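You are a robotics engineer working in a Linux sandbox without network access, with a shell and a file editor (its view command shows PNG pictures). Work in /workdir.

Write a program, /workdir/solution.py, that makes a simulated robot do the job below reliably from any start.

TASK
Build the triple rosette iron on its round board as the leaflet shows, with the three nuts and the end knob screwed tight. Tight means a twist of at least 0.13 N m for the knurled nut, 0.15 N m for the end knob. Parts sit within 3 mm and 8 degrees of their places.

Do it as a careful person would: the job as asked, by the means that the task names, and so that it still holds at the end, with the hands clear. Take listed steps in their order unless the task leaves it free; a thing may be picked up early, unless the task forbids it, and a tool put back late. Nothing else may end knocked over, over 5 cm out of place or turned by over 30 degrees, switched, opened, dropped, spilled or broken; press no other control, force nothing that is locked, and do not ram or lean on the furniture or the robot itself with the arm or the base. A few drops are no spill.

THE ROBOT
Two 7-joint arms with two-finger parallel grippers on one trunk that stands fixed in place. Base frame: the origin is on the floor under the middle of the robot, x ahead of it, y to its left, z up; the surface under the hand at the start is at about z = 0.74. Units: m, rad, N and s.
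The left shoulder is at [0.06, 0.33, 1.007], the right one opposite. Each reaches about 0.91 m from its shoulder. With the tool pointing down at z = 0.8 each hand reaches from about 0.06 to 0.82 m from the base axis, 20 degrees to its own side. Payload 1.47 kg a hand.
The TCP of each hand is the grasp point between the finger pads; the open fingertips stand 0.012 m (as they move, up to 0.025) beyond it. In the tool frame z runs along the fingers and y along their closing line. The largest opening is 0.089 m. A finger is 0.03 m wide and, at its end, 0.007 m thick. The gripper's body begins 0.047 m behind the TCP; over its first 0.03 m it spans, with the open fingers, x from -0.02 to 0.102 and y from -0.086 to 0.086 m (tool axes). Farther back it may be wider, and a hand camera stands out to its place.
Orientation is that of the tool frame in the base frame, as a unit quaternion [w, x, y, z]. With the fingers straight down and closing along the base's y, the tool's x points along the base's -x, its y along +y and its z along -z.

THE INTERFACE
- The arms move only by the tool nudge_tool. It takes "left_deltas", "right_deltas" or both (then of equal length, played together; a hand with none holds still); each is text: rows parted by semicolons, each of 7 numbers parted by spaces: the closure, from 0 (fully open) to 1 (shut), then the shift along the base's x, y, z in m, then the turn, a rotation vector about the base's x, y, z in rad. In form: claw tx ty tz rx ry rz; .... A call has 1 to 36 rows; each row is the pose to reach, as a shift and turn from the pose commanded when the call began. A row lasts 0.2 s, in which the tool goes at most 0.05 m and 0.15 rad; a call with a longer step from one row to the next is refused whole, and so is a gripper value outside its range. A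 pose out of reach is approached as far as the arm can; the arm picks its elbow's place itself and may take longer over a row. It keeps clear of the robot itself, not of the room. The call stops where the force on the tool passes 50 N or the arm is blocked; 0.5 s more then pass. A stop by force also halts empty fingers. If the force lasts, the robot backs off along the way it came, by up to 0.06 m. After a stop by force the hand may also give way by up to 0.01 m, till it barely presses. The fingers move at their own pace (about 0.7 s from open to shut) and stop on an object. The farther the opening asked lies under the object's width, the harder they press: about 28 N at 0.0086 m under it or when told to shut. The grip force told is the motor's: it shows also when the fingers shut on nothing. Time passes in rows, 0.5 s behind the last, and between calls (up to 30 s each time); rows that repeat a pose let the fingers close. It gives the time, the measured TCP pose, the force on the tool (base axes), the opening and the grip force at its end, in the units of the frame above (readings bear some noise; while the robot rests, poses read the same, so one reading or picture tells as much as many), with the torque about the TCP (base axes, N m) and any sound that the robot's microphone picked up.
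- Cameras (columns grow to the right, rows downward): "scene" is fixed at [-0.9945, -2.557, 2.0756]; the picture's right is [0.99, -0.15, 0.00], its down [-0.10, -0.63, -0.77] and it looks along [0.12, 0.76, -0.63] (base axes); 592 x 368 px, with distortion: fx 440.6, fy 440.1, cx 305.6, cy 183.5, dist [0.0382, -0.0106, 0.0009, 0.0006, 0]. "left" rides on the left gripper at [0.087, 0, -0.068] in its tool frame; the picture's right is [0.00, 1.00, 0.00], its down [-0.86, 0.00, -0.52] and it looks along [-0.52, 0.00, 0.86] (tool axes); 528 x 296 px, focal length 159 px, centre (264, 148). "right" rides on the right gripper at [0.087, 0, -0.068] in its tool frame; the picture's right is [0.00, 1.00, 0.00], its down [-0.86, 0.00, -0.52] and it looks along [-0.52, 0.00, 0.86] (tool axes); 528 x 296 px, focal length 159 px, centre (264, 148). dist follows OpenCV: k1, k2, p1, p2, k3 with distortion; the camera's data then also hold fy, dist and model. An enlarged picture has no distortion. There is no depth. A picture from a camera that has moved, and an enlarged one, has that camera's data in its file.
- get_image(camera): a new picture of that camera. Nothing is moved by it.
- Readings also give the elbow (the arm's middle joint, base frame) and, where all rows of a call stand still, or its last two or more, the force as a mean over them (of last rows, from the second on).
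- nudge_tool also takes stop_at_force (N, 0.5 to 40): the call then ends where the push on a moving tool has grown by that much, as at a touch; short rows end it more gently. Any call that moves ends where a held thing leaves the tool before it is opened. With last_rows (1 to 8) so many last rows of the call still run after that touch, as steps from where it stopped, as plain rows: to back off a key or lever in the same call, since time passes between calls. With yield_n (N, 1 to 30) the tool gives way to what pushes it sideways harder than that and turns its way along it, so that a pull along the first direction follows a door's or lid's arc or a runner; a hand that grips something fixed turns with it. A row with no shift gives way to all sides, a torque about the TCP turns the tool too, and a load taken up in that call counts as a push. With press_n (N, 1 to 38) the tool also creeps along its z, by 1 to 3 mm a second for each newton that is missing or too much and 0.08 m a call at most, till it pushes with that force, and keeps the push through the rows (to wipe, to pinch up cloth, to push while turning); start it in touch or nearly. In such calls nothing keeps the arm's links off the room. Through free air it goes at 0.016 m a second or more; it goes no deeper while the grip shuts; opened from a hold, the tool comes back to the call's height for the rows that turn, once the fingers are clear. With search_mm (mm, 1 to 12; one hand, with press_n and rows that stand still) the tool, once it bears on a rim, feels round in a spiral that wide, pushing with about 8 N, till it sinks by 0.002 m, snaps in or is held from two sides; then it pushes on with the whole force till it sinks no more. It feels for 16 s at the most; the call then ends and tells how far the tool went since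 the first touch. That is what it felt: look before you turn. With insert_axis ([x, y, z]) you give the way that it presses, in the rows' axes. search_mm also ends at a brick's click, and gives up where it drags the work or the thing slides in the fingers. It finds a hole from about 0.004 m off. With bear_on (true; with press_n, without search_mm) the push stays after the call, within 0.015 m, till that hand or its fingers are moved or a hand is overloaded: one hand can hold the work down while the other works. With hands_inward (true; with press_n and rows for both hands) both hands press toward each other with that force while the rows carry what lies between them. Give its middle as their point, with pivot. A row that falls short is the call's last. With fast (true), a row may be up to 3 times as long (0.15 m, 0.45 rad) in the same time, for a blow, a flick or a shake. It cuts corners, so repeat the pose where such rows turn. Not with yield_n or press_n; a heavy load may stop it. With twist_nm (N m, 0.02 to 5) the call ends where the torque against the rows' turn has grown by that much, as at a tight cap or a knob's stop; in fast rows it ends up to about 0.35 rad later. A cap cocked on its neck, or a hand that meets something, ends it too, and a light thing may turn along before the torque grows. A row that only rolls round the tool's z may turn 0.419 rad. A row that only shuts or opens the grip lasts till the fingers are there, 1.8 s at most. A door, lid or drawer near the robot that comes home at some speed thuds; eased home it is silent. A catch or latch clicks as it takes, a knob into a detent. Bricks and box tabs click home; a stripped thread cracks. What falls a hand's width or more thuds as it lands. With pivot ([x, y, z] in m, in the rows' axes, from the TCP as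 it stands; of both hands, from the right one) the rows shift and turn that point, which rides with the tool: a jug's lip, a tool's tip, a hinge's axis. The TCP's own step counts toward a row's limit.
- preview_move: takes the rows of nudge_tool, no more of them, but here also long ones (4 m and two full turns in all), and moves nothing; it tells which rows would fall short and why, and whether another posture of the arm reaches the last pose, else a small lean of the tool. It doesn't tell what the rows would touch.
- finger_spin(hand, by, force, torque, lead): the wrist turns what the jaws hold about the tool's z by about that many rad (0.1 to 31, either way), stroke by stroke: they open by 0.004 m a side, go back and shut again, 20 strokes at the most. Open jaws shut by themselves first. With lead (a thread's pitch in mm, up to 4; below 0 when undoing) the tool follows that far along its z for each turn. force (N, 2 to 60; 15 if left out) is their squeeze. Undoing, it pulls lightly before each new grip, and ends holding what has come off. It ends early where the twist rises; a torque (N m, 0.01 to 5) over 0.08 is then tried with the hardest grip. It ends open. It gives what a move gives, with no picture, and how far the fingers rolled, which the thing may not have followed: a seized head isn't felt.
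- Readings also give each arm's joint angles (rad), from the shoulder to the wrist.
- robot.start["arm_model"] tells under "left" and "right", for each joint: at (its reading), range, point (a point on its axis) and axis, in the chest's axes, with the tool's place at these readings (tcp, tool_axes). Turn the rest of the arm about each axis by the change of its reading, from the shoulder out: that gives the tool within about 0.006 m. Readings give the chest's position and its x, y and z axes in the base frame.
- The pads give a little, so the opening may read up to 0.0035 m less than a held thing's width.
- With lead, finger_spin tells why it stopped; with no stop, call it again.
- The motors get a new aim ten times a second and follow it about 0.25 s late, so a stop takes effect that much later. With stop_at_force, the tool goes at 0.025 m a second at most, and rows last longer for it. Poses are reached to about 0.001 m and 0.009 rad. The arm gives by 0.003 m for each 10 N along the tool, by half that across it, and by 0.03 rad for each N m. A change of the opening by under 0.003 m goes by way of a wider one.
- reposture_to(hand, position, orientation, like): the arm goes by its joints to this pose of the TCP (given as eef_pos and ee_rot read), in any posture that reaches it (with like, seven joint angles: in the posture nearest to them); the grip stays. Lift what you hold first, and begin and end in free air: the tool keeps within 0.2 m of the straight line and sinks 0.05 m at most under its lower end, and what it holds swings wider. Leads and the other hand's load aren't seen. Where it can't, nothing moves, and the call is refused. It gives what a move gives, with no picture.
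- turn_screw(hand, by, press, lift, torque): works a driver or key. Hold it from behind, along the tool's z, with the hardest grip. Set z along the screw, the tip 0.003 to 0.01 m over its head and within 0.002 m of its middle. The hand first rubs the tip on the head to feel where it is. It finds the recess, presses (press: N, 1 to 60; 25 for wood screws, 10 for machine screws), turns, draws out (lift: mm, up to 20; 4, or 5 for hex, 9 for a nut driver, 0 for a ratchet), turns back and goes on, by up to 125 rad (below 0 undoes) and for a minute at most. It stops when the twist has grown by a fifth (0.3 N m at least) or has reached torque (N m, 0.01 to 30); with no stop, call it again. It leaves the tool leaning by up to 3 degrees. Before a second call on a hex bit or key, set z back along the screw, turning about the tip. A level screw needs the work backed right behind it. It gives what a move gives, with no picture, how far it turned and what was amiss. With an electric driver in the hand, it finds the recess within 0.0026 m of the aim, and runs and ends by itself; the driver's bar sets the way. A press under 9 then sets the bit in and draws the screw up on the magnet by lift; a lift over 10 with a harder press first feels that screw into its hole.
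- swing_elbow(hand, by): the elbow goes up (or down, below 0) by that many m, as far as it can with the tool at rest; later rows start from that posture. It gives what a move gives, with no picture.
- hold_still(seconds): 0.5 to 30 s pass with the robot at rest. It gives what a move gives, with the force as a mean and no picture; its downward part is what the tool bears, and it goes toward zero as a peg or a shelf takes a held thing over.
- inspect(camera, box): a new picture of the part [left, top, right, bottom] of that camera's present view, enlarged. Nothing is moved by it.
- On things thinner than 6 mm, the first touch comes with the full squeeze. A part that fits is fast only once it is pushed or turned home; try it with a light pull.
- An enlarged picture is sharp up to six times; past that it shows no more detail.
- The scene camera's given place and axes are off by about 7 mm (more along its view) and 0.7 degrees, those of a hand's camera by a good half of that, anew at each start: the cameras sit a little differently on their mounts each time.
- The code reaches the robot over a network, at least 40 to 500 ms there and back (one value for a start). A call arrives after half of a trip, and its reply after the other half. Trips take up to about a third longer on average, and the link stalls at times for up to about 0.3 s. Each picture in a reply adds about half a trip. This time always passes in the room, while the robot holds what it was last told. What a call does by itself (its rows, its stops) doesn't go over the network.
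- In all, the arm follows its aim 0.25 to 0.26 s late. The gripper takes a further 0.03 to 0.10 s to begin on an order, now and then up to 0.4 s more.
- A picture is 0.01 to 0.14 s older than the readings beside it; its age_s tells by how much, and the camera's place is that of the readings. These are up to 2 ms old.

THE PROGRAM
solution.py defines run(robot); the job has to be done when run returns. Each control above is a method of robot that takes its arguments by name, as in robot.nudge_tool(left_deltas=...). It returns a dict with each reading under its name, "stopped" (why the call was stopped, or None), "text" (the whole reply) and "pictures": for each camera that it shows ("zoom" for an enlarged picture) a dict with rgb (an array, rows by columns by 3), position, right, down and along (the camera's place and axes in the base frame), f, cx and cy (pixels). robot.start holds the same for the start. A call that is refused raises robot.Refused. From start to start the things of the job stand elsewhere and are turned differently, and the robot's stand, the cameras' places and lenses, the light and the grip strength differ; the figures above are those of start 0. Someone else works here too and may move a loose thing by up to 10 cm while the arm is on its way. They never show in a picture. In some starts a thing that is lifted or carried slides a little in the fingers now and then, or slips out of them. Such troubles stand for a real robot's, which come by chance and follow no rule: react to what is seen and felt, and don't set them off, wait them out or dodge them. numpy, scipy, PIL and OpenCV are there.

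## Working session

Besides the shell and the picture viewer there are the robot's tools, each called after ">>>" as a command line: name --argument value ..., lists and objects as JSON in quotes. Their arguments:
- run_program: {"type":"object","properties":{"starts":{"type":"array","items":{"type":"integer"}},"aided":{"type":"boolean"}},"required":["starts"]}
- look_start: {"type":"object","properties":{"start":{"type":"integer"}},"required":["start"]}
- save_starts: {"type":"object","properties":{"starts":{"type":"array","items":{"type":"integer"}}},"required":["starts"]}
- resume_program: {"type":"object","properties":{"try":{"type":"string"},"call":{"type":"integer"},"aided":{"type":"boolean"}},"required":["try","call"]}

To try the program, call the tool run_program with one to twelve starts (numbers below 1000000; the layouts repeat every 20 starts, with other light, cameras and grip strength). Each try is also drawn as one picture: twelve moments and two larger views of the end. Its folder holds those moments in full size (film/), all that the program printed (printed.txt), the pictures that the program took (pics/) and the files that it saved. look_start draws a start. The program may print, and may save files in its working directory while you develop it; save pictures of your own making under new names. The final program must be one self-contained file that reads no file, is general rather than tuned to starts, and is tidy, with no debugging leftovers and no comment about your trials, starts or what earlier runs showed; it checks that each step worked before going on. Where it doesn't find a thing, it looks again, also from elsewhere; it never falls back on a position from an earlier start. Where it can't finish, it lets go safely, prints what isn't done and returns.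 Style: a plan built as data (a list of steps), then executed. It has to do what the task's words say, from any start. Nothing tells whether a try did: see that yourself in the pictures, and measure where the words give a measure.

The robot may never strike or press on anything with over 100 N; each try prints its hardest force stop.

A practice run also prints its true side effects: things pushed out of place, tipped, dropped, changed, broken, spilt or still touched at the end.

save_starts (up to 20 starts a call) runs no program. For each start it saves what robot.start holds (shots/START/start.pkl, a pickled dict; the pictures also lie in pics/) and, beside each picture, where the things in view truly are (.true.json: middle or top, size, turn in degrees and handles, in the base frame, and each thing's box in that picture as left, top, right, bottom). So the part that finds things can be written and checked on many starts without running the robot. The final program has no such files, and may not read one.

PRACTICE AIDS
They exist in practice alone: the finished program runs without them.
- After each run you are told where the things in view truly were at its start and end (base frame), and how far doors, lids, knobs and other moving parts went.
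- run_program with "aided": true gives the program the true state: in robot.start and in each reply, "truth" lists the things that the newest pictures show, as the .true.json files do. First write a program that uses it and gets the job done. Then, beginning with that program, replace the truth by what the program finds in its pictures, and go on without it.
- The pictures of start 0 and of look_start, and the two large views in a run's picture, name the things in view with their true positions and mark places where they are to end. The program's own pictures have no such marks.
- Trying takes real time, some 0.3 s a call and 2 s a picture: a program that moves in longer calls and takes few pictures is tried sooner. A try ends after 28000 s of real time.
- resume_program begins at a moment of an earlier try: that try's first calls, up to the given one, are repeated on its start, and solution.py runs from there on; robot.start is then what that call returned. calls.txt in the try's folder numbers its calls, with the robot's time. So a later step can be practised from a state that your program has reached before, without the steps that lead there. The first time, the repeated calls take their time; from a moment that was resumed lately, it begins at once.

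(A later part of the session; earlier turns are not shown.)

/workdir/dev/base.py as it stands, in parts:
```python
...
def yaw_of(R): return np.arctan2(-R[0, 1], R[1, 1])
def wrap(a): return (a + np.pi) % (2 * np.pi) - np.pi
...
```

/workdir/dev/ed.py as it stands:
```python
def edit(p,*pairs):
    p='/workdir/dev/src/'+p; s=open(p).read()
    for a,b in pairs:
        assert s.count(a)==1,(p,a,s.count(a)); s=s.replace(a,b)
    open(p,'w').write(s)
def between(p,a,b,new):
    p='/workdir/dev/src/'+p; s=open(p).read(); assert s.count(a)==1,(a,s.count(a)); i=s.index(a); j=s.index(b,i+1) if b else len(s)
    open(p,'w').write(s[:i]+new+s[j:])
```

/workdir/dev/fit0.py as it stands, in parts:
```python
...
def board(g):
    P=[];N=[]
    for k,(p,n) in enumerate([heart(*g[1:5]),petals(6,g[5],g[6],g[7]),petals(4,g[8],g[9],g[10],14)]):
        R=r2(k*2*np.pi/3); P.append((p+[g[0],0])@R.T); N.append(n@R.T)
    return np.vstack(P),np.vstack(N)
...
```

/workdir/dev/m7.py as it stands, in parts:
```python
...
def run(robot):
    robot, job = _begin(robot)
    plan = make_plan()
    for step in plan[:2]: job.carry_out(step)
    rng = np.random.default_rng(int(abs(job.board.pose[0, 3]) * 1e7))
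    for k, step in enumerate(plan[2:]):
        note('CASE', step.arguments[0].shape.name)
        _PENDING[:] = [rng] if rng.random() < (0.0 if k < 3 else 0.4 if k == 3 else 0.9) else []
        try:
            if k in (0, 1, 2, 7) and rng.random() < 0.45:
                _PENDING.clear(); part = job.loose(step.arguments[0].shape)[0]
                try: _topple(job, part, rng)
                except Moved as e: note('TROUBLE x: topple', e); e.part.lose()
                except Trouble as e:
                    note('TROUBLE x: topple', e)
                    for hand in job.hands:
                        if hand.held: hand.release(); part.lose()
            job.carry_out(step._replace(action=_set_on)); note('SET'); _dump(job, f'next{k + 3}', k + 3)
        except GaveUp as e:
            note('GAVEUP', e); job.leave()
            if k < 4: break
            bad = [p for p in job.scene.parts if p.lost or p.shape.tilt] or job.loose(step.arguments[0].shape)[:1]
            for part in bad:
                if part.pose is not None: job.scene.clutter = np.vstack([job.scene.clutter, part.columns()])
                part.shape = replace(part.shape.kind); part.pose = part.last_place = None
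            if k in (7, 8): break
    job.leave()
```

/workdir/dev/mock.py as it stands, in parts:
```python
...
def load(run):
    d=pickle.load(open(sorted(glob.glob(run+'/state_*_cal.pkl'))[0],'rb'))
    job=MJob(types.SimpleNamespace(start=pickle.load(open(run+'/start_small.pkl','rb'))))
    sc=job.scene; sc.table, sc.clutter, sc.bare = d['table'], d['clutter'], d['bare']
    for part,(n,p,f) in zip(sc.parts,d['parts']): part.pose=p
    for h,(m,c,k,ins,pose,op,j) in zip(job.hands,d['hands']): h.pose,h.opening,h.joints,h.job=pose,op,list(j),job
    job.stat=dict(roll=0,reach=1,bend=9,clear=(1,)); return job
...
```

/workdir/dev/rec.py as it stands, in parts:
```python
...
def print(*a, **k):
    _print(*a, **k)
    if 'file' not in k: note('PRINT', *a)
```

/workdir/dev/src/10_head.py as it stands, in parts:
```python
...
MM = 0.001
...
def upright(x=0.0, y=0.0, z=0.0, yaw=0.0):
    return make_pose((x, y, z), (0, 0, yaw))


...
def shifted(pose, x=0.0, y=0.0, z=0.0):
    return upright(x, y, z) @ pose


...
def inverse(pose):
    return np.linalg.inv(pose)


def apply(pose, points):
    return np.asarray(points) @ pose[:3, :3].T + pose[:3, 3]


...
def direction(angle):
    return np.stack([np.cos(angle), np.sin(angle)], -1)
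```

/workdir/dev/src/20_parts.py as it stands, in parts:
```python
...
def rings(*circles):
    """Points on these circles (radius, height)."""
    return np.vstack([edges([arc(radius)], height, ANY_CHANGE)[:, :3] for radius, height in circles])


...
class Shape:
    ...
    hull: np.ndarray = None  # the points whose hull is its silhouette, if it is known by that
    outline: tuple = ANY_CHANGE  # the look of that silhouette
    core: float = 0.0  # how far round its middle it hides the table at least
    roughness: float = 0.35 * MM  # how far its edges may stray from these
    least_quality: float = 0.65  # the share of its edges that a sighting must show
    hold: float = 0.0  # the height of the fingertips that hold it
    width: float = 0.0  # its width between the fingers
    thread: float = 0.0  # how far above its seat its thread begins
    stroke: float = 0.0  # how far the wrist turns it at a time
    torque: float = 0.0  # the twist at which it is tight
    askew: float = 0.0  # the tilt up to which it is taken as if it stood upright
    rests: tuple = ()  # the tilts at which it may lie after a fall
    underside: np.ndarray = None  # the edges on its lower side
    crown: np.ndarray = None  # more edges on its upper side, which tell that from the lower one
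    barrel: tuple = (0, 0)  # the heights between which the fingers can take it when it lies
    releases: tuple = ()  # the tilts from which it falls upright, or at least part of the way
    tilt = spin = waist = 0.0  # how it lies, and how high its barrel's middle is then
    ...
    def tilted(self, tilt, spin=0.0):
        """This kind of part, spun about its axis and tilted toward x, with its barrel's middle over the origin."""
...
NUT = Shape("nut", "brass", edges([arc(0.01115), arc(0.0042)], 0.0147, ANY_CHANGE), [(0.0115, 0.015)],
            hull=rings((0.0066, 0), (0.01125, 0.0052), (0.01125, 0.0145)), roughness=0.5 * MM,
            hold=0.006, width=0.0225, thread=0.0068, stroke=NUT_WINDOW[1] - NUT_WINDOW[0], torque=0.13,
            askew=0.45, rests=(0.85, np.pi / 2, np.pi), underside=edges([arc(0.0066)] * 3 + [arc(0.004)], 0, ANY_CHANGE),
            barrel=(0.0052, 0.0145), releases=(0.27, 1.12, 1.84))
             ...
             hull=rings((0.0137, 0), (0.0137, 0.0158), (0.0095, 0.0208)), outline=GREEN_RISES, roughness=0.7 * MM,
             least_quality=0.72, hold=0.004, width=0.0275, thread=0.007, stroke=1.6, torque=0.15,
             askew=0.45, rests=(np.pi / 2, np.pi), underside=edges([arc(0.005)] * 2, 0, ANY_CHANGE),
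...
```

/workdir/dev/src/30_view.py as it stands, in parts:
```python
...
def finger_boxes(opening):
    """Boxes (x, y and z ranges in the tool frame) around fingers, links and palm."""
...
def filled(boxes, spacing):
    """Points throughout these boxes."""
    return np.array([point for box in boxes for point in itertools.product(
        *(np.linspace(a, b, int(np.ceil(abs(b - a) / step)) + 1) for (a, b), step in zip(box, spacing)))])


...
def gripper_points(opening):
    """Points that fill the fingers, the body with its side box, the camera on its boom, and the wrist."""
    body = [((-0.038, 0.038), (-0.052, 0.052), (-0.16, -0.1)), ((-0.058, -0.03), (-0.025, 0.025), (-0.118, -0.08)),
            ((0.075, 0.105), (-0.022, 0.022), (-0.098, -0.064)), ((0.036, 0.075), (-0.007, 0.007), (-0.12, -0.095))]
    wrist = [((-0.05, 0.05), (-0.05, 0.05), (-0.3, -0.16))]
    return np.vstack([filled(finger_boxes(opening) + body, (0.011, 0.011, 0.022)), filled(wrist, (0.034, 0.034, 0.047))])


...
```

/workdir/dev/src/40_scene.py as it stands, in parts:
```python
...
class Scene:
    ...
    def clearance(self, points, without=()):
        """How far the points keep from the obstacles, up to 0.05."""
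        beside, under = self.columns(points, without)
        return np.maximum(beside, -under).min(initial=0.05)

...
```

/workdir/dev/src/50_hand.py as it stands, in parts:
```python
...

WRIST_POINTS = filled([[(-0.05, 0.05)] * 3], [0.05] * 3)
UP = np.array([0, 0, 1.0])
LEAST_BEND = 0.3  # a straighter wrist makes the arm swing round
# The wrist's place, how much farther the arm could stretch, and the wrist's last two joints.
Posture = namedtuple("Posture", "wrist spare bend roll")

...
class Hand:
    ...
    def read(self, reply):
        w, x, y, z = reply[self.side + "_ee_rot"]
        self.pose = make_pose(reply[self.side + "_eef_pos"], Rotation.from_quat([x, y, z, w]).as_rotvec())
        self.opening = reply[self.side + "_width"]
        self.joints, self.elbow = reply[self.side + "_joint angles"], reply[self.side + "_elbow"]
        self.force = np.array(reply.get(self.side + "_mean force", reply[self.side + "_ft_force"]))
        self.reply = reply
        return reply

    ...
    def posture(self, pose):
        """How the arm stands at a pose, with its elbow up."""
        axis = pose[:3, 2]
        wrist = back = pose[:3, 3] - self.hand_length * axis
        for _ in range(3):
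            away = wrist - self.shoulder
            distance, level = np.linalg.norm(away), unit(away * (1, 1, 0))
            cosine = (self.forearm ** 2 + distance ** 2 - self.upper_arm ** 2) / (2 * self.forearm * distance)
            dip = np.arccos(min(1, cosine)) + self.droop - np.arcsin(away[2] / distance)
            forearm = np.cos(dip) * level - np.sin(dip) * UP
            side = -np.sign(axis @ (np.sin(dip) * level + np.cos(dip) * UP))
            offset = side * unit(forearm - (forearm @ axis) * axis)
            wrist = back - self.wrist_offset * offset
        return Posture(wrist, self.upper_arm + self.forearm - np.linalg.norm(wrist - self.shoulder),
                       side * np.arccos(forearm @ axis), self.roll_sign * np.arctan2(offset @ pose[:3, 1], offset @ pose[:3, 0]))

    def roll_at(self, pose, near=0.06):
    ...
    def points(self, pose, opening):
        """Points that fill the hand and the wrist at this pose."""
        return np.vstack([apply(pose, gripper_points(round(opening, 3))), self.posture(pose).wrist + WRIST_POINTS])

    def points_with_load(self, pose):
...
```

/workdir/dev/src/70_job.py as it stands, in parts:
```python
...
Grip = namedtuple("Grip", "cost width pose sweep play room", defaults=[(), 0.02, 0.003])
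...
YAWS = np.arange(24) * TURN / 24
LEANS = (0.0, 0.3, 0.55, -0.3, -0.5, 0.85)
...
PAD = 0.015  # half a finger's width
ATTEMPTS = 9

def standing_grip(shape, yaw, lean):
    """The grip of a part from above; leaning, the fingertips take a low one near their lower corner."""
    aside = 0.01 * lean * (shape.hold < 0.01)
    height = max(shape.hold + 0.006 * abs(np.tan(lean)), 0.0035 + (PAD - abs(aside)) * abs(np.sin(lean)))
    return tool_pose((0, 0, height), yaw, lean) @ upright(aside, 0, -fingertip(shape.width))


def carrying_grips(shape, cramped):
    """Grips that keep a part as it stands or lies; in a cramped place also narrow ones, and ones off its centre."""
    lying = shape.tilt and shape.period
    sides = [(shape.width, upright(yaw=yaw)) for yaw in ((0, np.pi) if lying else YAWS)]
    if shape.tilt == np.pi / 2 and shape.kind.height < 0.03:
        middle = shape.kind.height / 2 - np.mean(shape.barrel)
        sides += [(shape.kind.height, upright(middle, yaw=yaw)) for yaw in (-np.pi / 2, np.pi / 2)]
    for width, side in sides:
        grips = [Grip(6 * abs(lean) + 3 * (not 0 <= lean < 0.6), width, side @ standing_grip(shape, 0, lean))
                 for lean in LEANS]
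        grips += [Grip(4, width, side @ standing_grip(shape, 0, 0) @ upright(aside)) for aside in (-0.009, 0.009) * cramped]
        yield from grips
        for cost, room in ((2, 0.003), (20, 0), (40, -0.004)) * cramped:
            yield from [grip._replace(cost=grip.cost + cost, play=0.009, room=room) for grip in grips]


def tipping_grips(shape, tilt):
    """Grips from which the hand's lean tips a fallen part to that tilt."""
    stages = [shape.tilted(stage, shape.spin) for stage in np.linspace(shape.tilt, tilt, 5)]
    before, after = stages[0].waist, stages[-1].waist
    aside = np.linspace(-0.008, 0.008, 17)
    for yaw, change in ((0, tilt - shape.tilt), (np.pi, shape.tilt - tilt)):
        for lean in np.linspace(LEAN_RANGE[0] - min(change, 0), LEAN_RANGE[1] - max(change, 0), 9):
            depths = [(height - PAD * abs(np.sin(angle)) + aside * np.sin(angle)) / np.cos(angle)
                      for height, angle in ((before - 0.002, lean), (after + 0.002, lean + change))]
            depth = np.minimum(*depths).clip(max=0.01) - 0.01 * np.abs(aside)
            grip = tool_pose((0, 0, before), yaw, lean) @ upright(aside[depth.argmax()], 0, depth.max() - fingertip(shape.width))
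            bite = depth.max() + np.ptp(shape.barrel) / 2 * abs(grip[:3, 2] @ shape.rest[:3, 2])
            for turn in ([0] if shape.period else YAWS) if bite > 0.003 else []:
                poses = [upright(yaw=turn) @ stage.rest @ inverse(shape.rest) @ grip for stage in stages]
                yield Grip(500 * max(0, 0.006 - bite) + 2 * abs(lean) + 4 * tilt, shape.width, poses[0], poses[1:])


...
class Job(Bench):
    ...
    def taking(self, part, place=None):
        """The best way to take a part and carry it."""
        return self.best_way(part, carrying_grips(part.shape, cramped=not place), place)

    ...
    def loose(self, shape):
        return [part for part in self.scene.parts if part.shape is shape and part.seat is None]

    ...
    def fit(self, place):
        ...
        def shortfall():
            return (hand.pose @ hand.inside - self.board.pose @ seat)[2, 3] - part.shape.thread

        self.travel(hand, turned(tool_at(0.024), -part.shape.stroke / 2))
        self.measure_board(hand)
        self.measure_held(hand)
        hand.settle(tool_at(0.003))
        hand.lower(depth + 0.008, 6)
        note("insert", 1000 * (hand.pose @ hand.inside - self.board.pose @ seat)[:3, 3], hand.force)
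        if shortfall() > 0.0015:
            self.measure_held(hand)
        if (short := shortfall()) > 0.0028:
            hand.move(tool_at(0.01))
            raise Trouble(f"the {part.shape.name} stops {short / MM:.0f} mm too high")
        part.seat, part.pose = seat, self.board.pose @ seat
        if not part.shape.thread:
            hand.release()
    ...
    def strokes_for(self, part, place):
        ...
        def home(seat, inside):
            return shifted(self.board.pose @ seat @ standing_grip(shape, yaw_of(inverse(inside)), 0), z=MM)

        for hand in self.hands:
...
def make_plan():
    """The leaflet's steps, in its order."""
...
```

View /workdir/runs/034_start320/film.png

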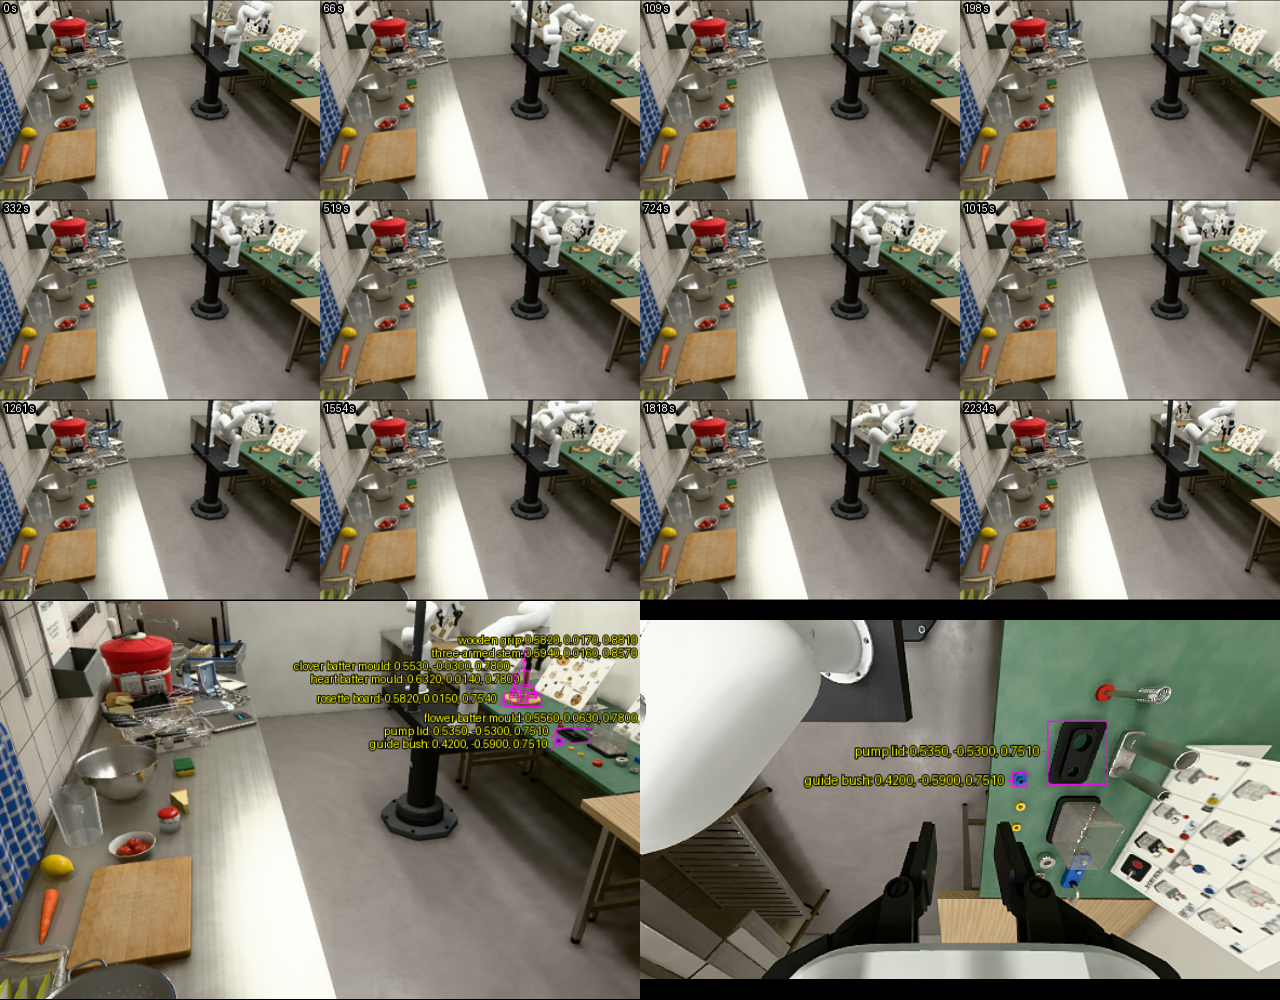

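```bash
cd /workdir/dev; python - <<'E'
from ed import *
edit('30_view.py',('''    wrist = [((-0.05, 0.05), (-0.05, 0.05), (-0.3, -0.16))]
    return np.vstack([filled(finger_boxes(opening) + body, (0.011, 0.011, 0.022)), filled(wrist, (0.034, 0.034, 0.047))])
''','''    wrist = rings(*[(0.052, z) for z in np.linspace(-0.3, -0.16, 12)])[::6]
    return np.vstack([filled(finger_boxes(opening) + body, (0.011, 0.011, 0.022)), wrist])
'''))
edit('50_hand.py',('''WRIST_POINTS = filled([[(-0.05, 0.05)] * 3], [0.05] * 3)
''','''ARM_UNDERSIDE = filled([((-0.05, 0.05), (-0.05, 0.05), (-0.05, -0.05))], [0.0125] * 3)
'''),('''# The wrist's place, how much farther the arm could stretch, and the wrist's last two joints.
Posture = namedtuple("Posture", "wrist spare bend roll")''','''# The wrist's place, the forearm's direction, how much farther the arm could stretch, and its last two joints.
Posture = namedtuple("Posture", "wrist forearm spare bend roll")'''),
('''        return Posture(wrist, self.upper_arm + self.forearm - np.linalg.norm(wrist - self.shoulder),
                       side * np.arccos(forearm @ axis), self.roll_sign * np.arctan2(offset @ pose[:3, 1], offset @ pose[:3, 0]))
''','''        spare = self.upper_arm + self.forearm - np.linalg.norm(wrist - self.shoulder)
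        roll = self.roll_sign * np.arctan2(offset @ pose[:3, 1], offset @ pose[:3, 0])
        return Posture(wrist, forearm, spare, side * np.arccos(forearm @ axis), roll)
'''),
('''        """Points that fill the hand and the wrist at this pose."""
        return np.vstack([apply(pose, gripper_points(round(opening, 3))), self.posture(pose).wrist + WRIST_POINTS])
''','''        """Points that fill the hand at this pose, and line the arm behind it."""
        posture = self.posture(pose)
        arm = [posture.wrist - back * posture.forearm + ARM_UNDERSIDE for back in (0, 0.09, 0.18)]
        return np.vstack([apply(pose, gripper_points(round(opening, 3))), *arm])
'''),
('''        self.force = np.array(reply.get(self.side + "_mean force", reply[self.side + "_ft_force"]))
''',''))
edit('20_parts.py',('hold=0.006, width=0.0225, thread=0.0068,','hold=0.0025, width=0.0225, thread=0.0068, turning_hold=0.007,'),
('hold=0.004, width=0.0275, thread=0.007,','hold=0.0025, width=0.0275, thread=0.007, turning_hold=0.005,'),
('''    stroke: float''','''    turning_hold: float = 0.0  # the height of the fingertips that turn it
    stroke: float'''))
edit('70_job.py',(', hand.force)',', hand.reply.get(hand.side + "_ft_force"))'),
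('0.0035 + (PAD - abs(aside))','0.0025 + (PAD + 0.002 - abs(aside))'),
('''            return shifted(self.board.pose @ seat @ standing_grip(shape, yaw_of(inverse(inside)), 0), z=MM)
''','''            grip = standing_grip(shape, yaw_of(inverse(inside)), 0)
            return shifted(self.board.pose @ seat @ grip, z=shape.turning_hold - shape.hold)
'''))
between('70_job.py','def carrying_grips','def tipping_grips','''def carrying_grips(shape, cramped):
    """Grips that keep a part as it stands or lies; in a cramped place also narrow, oblique and off-centre ones."""
    lying = shape.tilt and shape.period
    sides = [(0, shape.width, upright(yaw=yaw)) for yaw in ((0, np.pi) if lying else YAWS)]
    if lying and shape.kind.height < 0.03:
        skews = np.abs(np.sin(YAWS) * np.sin(shape.tilt))
        sides += [(30 * skew, shape.width + skew * np.ptp(shape.barrel) / 2, upright(yaw=yaw))
                  for yaw, skew in zip(YAWS, skews) if cramped and 0.01 < skew < 0.55]
        if shape.tilt == np.pi / 2:
            middle = shape.kind.height / 2 - np.mean(shape.barrel)
            sides += [(0, shape.kind.height, upright(middle, yaw=yaw)) for yaw in (-np.pi / 2, np.pi / 2)]
    for cost, width, side in sides:
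        grips = [Grip(cost + 6 * abs(lean) + 3 * (not 0 <= lean < 0.6), width, side @ standing_grip(shape, 0, lean))
                 for lean in LEANS]
        grips += [Grip(cost + 4, width, grips[0].pose @ upright(aside)) for aside in (-0.009, 0.009) * cramped]
        yield from grips
        for extra, room in ((2, 0.003), (20, 0), (40, -0.004)) * cramped:
            yield from [grip._replace(cost=grip.cost + extra, play=0.009, room=room) for grip in grips]


''')
E
cat > w5.py <<'E'
"""nuts leaning against the board's edge"""
from mock import *
runs=sorted(glob.glob('../runs/02[23]_*')); res=[]
for i in range(0,20,2):
    rng=np.random.default_rng(i); job=load(runs[i]); sc=job.scene
    for step in make_plan()[2:6]:
        pl=step.arguments[0]; part=job.loose(pl.shape)[0]; part.seat=pl.seat; part.pose=job.board.pose@pl.seat
    part=job.loose(NUT)[0]; out=[]
    for tilt in (0.6,0.85,np.pi/2,2.6):
        part.shape=NUT.tilted(tilt); a,yaw=rng.uniform(0,7,2)
        for r in np.arange(0.1,0.13,0.0005):
            part.pose=upright(*job.board.pose[:2,3]+r*direction(a),sc.table,yaw)
            if sc.clearance(apply(part.pose,part.shape.hull),[part])>0: break
        t=time.time(); w=job.taking(part); res.append(bool(w)); out.append('%.2f d%.1f %s %.0fs'%(tilt,wrap(yaw-a),w and '%.0f/%.3f'%(w.cost,w.grip.room),time.time()-t))
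    print(i,*out,sep=' | ',flush=True)
print(np.mean(res))
E
(timeout 500 python mock.py 0 0 $(seq 0 19) > a0.txt 2>&1 &); timeout 500 python w5.py; sleep 45; cat a0.txt
```

```text
0 | 0.60 d-2.6 16/0.003 2s | 0.85 d-0.2 16/0.003 1s | 1.57 d0.7 44/0.000 2s | 2.60 d0.9 19/0.003 2s
2 | 0.60 d0.3 12/0.003 1s | 0.85 d1.2 None 9s | 1.57 d0.9 55/-0.004 3s | 2.60 d-0.9 19/0.003 3s
4 | 0.60 d-3.0 10/0.003 1s | 0.85 d0.0 8/0.003 0s | 1.57 d-1.6 8/0.003 1s | 2.60 d1.9 22/0.003 4s
6 | 0.60 d-1.4 23/0.003 3s | 0.85 d0.0 7/0.003 1s | 1.57 d-2.5 44/0.000 2s | 2.60 d-2.4 19/0.003 3s
8 | 0.60 d-1.7 44/0.000 5s | 0.85 d-3.0 28/0.000 2s | 1.57 d2.9 51/-0.004 2s | 2.60 d-0.5 15/0.003 2s
10 | 0.60 d1.0 41/0.000 3s | 0.85 d1.5 None 6s | 1.57 d-2.6 22/0.003 1s | 2.60 d1.1 22/0.003 2s
12 | 0.60 d-1.4 25/0.003 2s | 0.85 d-0.1 9/0.003 1s | 1.57 d-0.8 56/-0.004 3s | 2.60 d2.4 19/0.003 3s
14 | 0.60 d3.0 30/0.000 9s | 0.85 d1.1 65/-0.004 3s | 1.57 d-0.7 23/0.003 2s | 2.60 d-0.3 12/0.003 2s
16 | 0.60 d-1.0 23/0.003 2s | 0.85 d1.8 None 5s | 1.57 d2.1 50/-0.004 2s | 2.60 d-0.1 12/0.003 2s
18 | 0.60 d2.2 19/0.003 2s | 0.85 d-1.4 71/-0.004 3s | 1.57 d-2.8 57/-0.004 2s | 2.60 d-0.5 16/0.003 1s
0.925
0 ok heal flol clol ster nutl nutr nutl hear.55 wool endr | roll 2.54 reach 0.028 bend 0.32 (np.float64(0.0115), np.float64(0.022), 'screw a nut tight on the clove', array([ 0.554, -0.031,  0.851])) cpu 24 
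1 ok hear.3 flor clol.3 ster.3 nutl nutr nutr hear.55 woor endr | roll 2.57 reach 0.010 bend 0.42 (np.float64(0.0115), np.float64(0.022), 'screw a nut tight on the clove', array([ 0.669, -0.165,  0.851])) cpu 24 
2 ok heal flol clol ster nutr nutl nutr hear.55 woor endr | roll 2.15 reach 0.062 bend 0.31 (np.float64(0.0115), np.float64(0.022), 'screw a nut tight on the clove', array([ 0.518, -0.068,  0.851])) cpu 26 
3 ok heal flol clol.3 ster nutl nutr nutl heal.55 woor endr.3 > endl | roll 2.27 reach 0.018 bend 0.39 (np.float64(0.0115), np.float64(0.022), 'screw a nut tight on the clove', array([0.619, 0.029, 0.851])) cpu 48 
4 ok heal flol clol ster nutr nutl nutr hear.55 wool endr | roll 2.45 reach 0.011 bend 0.31 (np.float64(0.0115), np.float64(0.022), 'screw a nut tight on the clove', array([0.512, 0.061, 0.851])) cpu 9 
5 ok hear flol clor ster nutr nutl nutr hear.55 woor endr | roll 2.21 reach 0.009 bend 0.40 (np.float64(0.0115), np.float64(0.022), 'screw a nut tight on the clove', array([ 0.563, -0.154,  0.85 ])) cpu 13 
```

```bash
cd /workdir/dev; python - <<'E'
from ed import *
between('70_job.py','def carrying_grips','        grips = [Grip(cost + 6','''def sides_of(shape, cramped):
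    """The directions from which the fingers can close on a part, as (cost, width, frame)."""
    for yaw in YAWS:
        skew = np.arcsin(abs(np.sin(yaw) * np.sin(shape.tilt)))
        if not (shape.tilt and shape.period) or abs(np.sin(yaw)) < 0.01:
            yield 0, shape.width, upright(yaw=yaw)
        elif shape.kind.height < 0.03 and (cramped or skew > 1.5):
            across = shape.hull[:, :2] @ direction(yaw + np.pi / 2)
            yield 20 * np.sin(2 * skew), np.ptp(across), upright(yaw=yaw) @ upright(y=(across.min() + across.max()) / 2)


def carrying_grips(shape, cramped):
    """Grips that keep a part as it stands or lies; in a cramped place also narrow, oblique and off-centre ones."""
    for cost, width, side in sides_of(shape, cramped):
''')
E
timeout 500 python w5.py; cut -c1-100 a0.txt | tail -14
```

```text
0 | 0.60 d-2.6 19/0.003 2s | 0.85 d-0.2 18/0.003 1s | 1.57 d0.7 28/0.003 3s | 2.60 d0.9 21/0.003 2s
2 | 0.60 d0.3 13/0.003 1s | 0.85 d1.2 31/0.003 10s | 1.57 d0.9 28/0.003 3s | 2.60 d-0.9 22/0.003 3s
4 | 0.60 d-3.0 10/0.003 1s | 0.85 d0.0 8/0.003 1s | 1.57 d-1.6 8/0.003 1s | 2.60 d1.9 24/0.003 4s
6 | 0.60 d-1.4 25/0.003 3s | 0.85 d0.0 7/0.003 1s | 1.57 d-2.5 46/0.000 3s | 2.60 d-2.4 22/0.003 2s
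8 | 0.60 d-1.7 26/0.003 3s | 0.85 d-3.0 28/0.000 3s | 1.57 d2.9 51/-0.004 3s | 2.60 d-0.5 17/0.003 1s
10 | 0.60 d1.0 43/0.000 2s | 0.85 d1.5 29/0.003 3s | 1.57 d-2.6 25/0.003 2s | 2.60 d1.1 24/0.003 2s
12 | 0.60 d-1.4 27/0.003 2s | 0.85 d-0.1 9/0.003 1s | 1.57 d-0.8 27/0.003 3s | 2.60 d2.4 21/0.003 2s
14 | 0.60 d3.0 30/0.000 9s | 0.85 d1.1 28/0.003 3s | 1.57 d-0.7 25/0.003 3s | 2.60 d-0.3 13/0.003 2s
16 | 0.60 d-1.0 25/0.003 2s | 0.85 d1.8 27/0.003 3s | 1.57 d2.1 25/0.003 2s | 2.60 d-0.1 13/0.003 1s
18 | 0.60 d2.2 22/0.003 2s | 0.85 d-1.4 28/0.003 2s | 1.57 d-2.8 60/-0.004 3s | 2.60 d-0.5 18/0.003 1s
1.0
0 ok heal flol clol ster nutl nutr nutl hear.55 wool endr | roll 2.54 reach 0.028 bend 0.32 (np.floa
1 ok hear.3 flor clol.3 ster.3 nutl nutr nutr hear.55 woor endr | roll 2.57 reach 0.010 bend 0.42 (n
2 ok heal flol clol ster nutr nutl nutr hear.55 woor endr | roll 2.15 reach 0.062 bend 0.31 (np.floa
3 ok heal flol clol.3 ster nutl nutr nutl heal.55 woor endr.3 > endl | roll 2.27 reach 0.018 bend 0.
4 ok heal flol clol ster nutr nutl nutr hear.55 wool endr | roll 2.45 reach 0.011 bend 0.31 (np.floa
5 ok hear flol clor ster nutr nutl nutr hear.55 woor endr | roll 2.21 reach 0.009 bend 0.40 (np.floa
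6 ok heal flol clol ster nutl nutl nutr hear.55 wool endr | roll 2.59 reach 0.019 bend 0.38 (np.floa
7 ok heal flol clol ster nutl nutr nutl hear0.5 woor endl.3 > endl | roll 2.08 reach 0.070 bend 0.35
8 ok hear flol clol.3 ster nutr nutl nutr heal.55 woor endr | roll 2.18 reach 0.012 bend 0.34 (np.fl
9 ok heal flol.3 clol ster nutr nutl nutr hear.55 woor endr | roll 2.26 reach 0.010 bend 0.32 (np.fl
10 ok heal flol clol.55 ster nutr nutl nutr hear.55 woor endr | roll 2.21 reach 0.016 bend 0.31 (np.
```

```bash
cd /workdir/dev; sed -i 's/^ATTEMPTS = 9/ATTEMPTS = 12/' src/70_job.py; sed -e 's/(0.0 if k < 3 else 0.4 if k == 3 else 0.9)/(0.2 if k < 3 else 0.15 if k == 3 else 0.7 if k < 7 else 0.9)/' -e 's/and rng.random() < 0.45:/and False:/' m7.py > m8.py; (timeout 500 python mock.py 0 0 19 18 17 16 > a1.txt 2>&1 &) ; sleep 100; cut -c1-110 a0.txt | tail -n +12; cut -c1-110 a1.txt; python build.py m8.py
```

```text
11 ok heal flol clol ster nutl nutr nutr hear.55 woor endr0.5 > endr | roll 2.08 reach 0.092 bend 0.38 (np.flo
12 ok heal flol clol ster nutr nutl nutr hear.55 woor endl.3 > endr | roll 2.09 reach 0.019 bend 0.32 (np.floa
13 ok heal flol clor ster nutl nutl nutr hear.55 woor endr | roll 2.14 reach 0.053 bend 0.32 (np.float64(0.011
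19 ok heal flor.3 clol.3 ster nutr nutr nutl hear.55 woor endr | roll 2.24 reach 0.015 bend 0.36 (np.float64(0
18 ok heal flol clor ster nutr nutl nutr hear.55 woor endr | roll 2.20 reach 0.011 bend 0.35 (np.float64(0.011
17 ok heal flol clol ster nutl nutl nutl heal.55 woor endr | roll 2.18 reach 0.020 bend 0.32 (np.float64(0.011
16 ok heal flol clol ster nutl nutl nutl.3 > nutr heal.55 woor endr | roll 2.13 reach 0.022 bend 0.30 (np.floa
```

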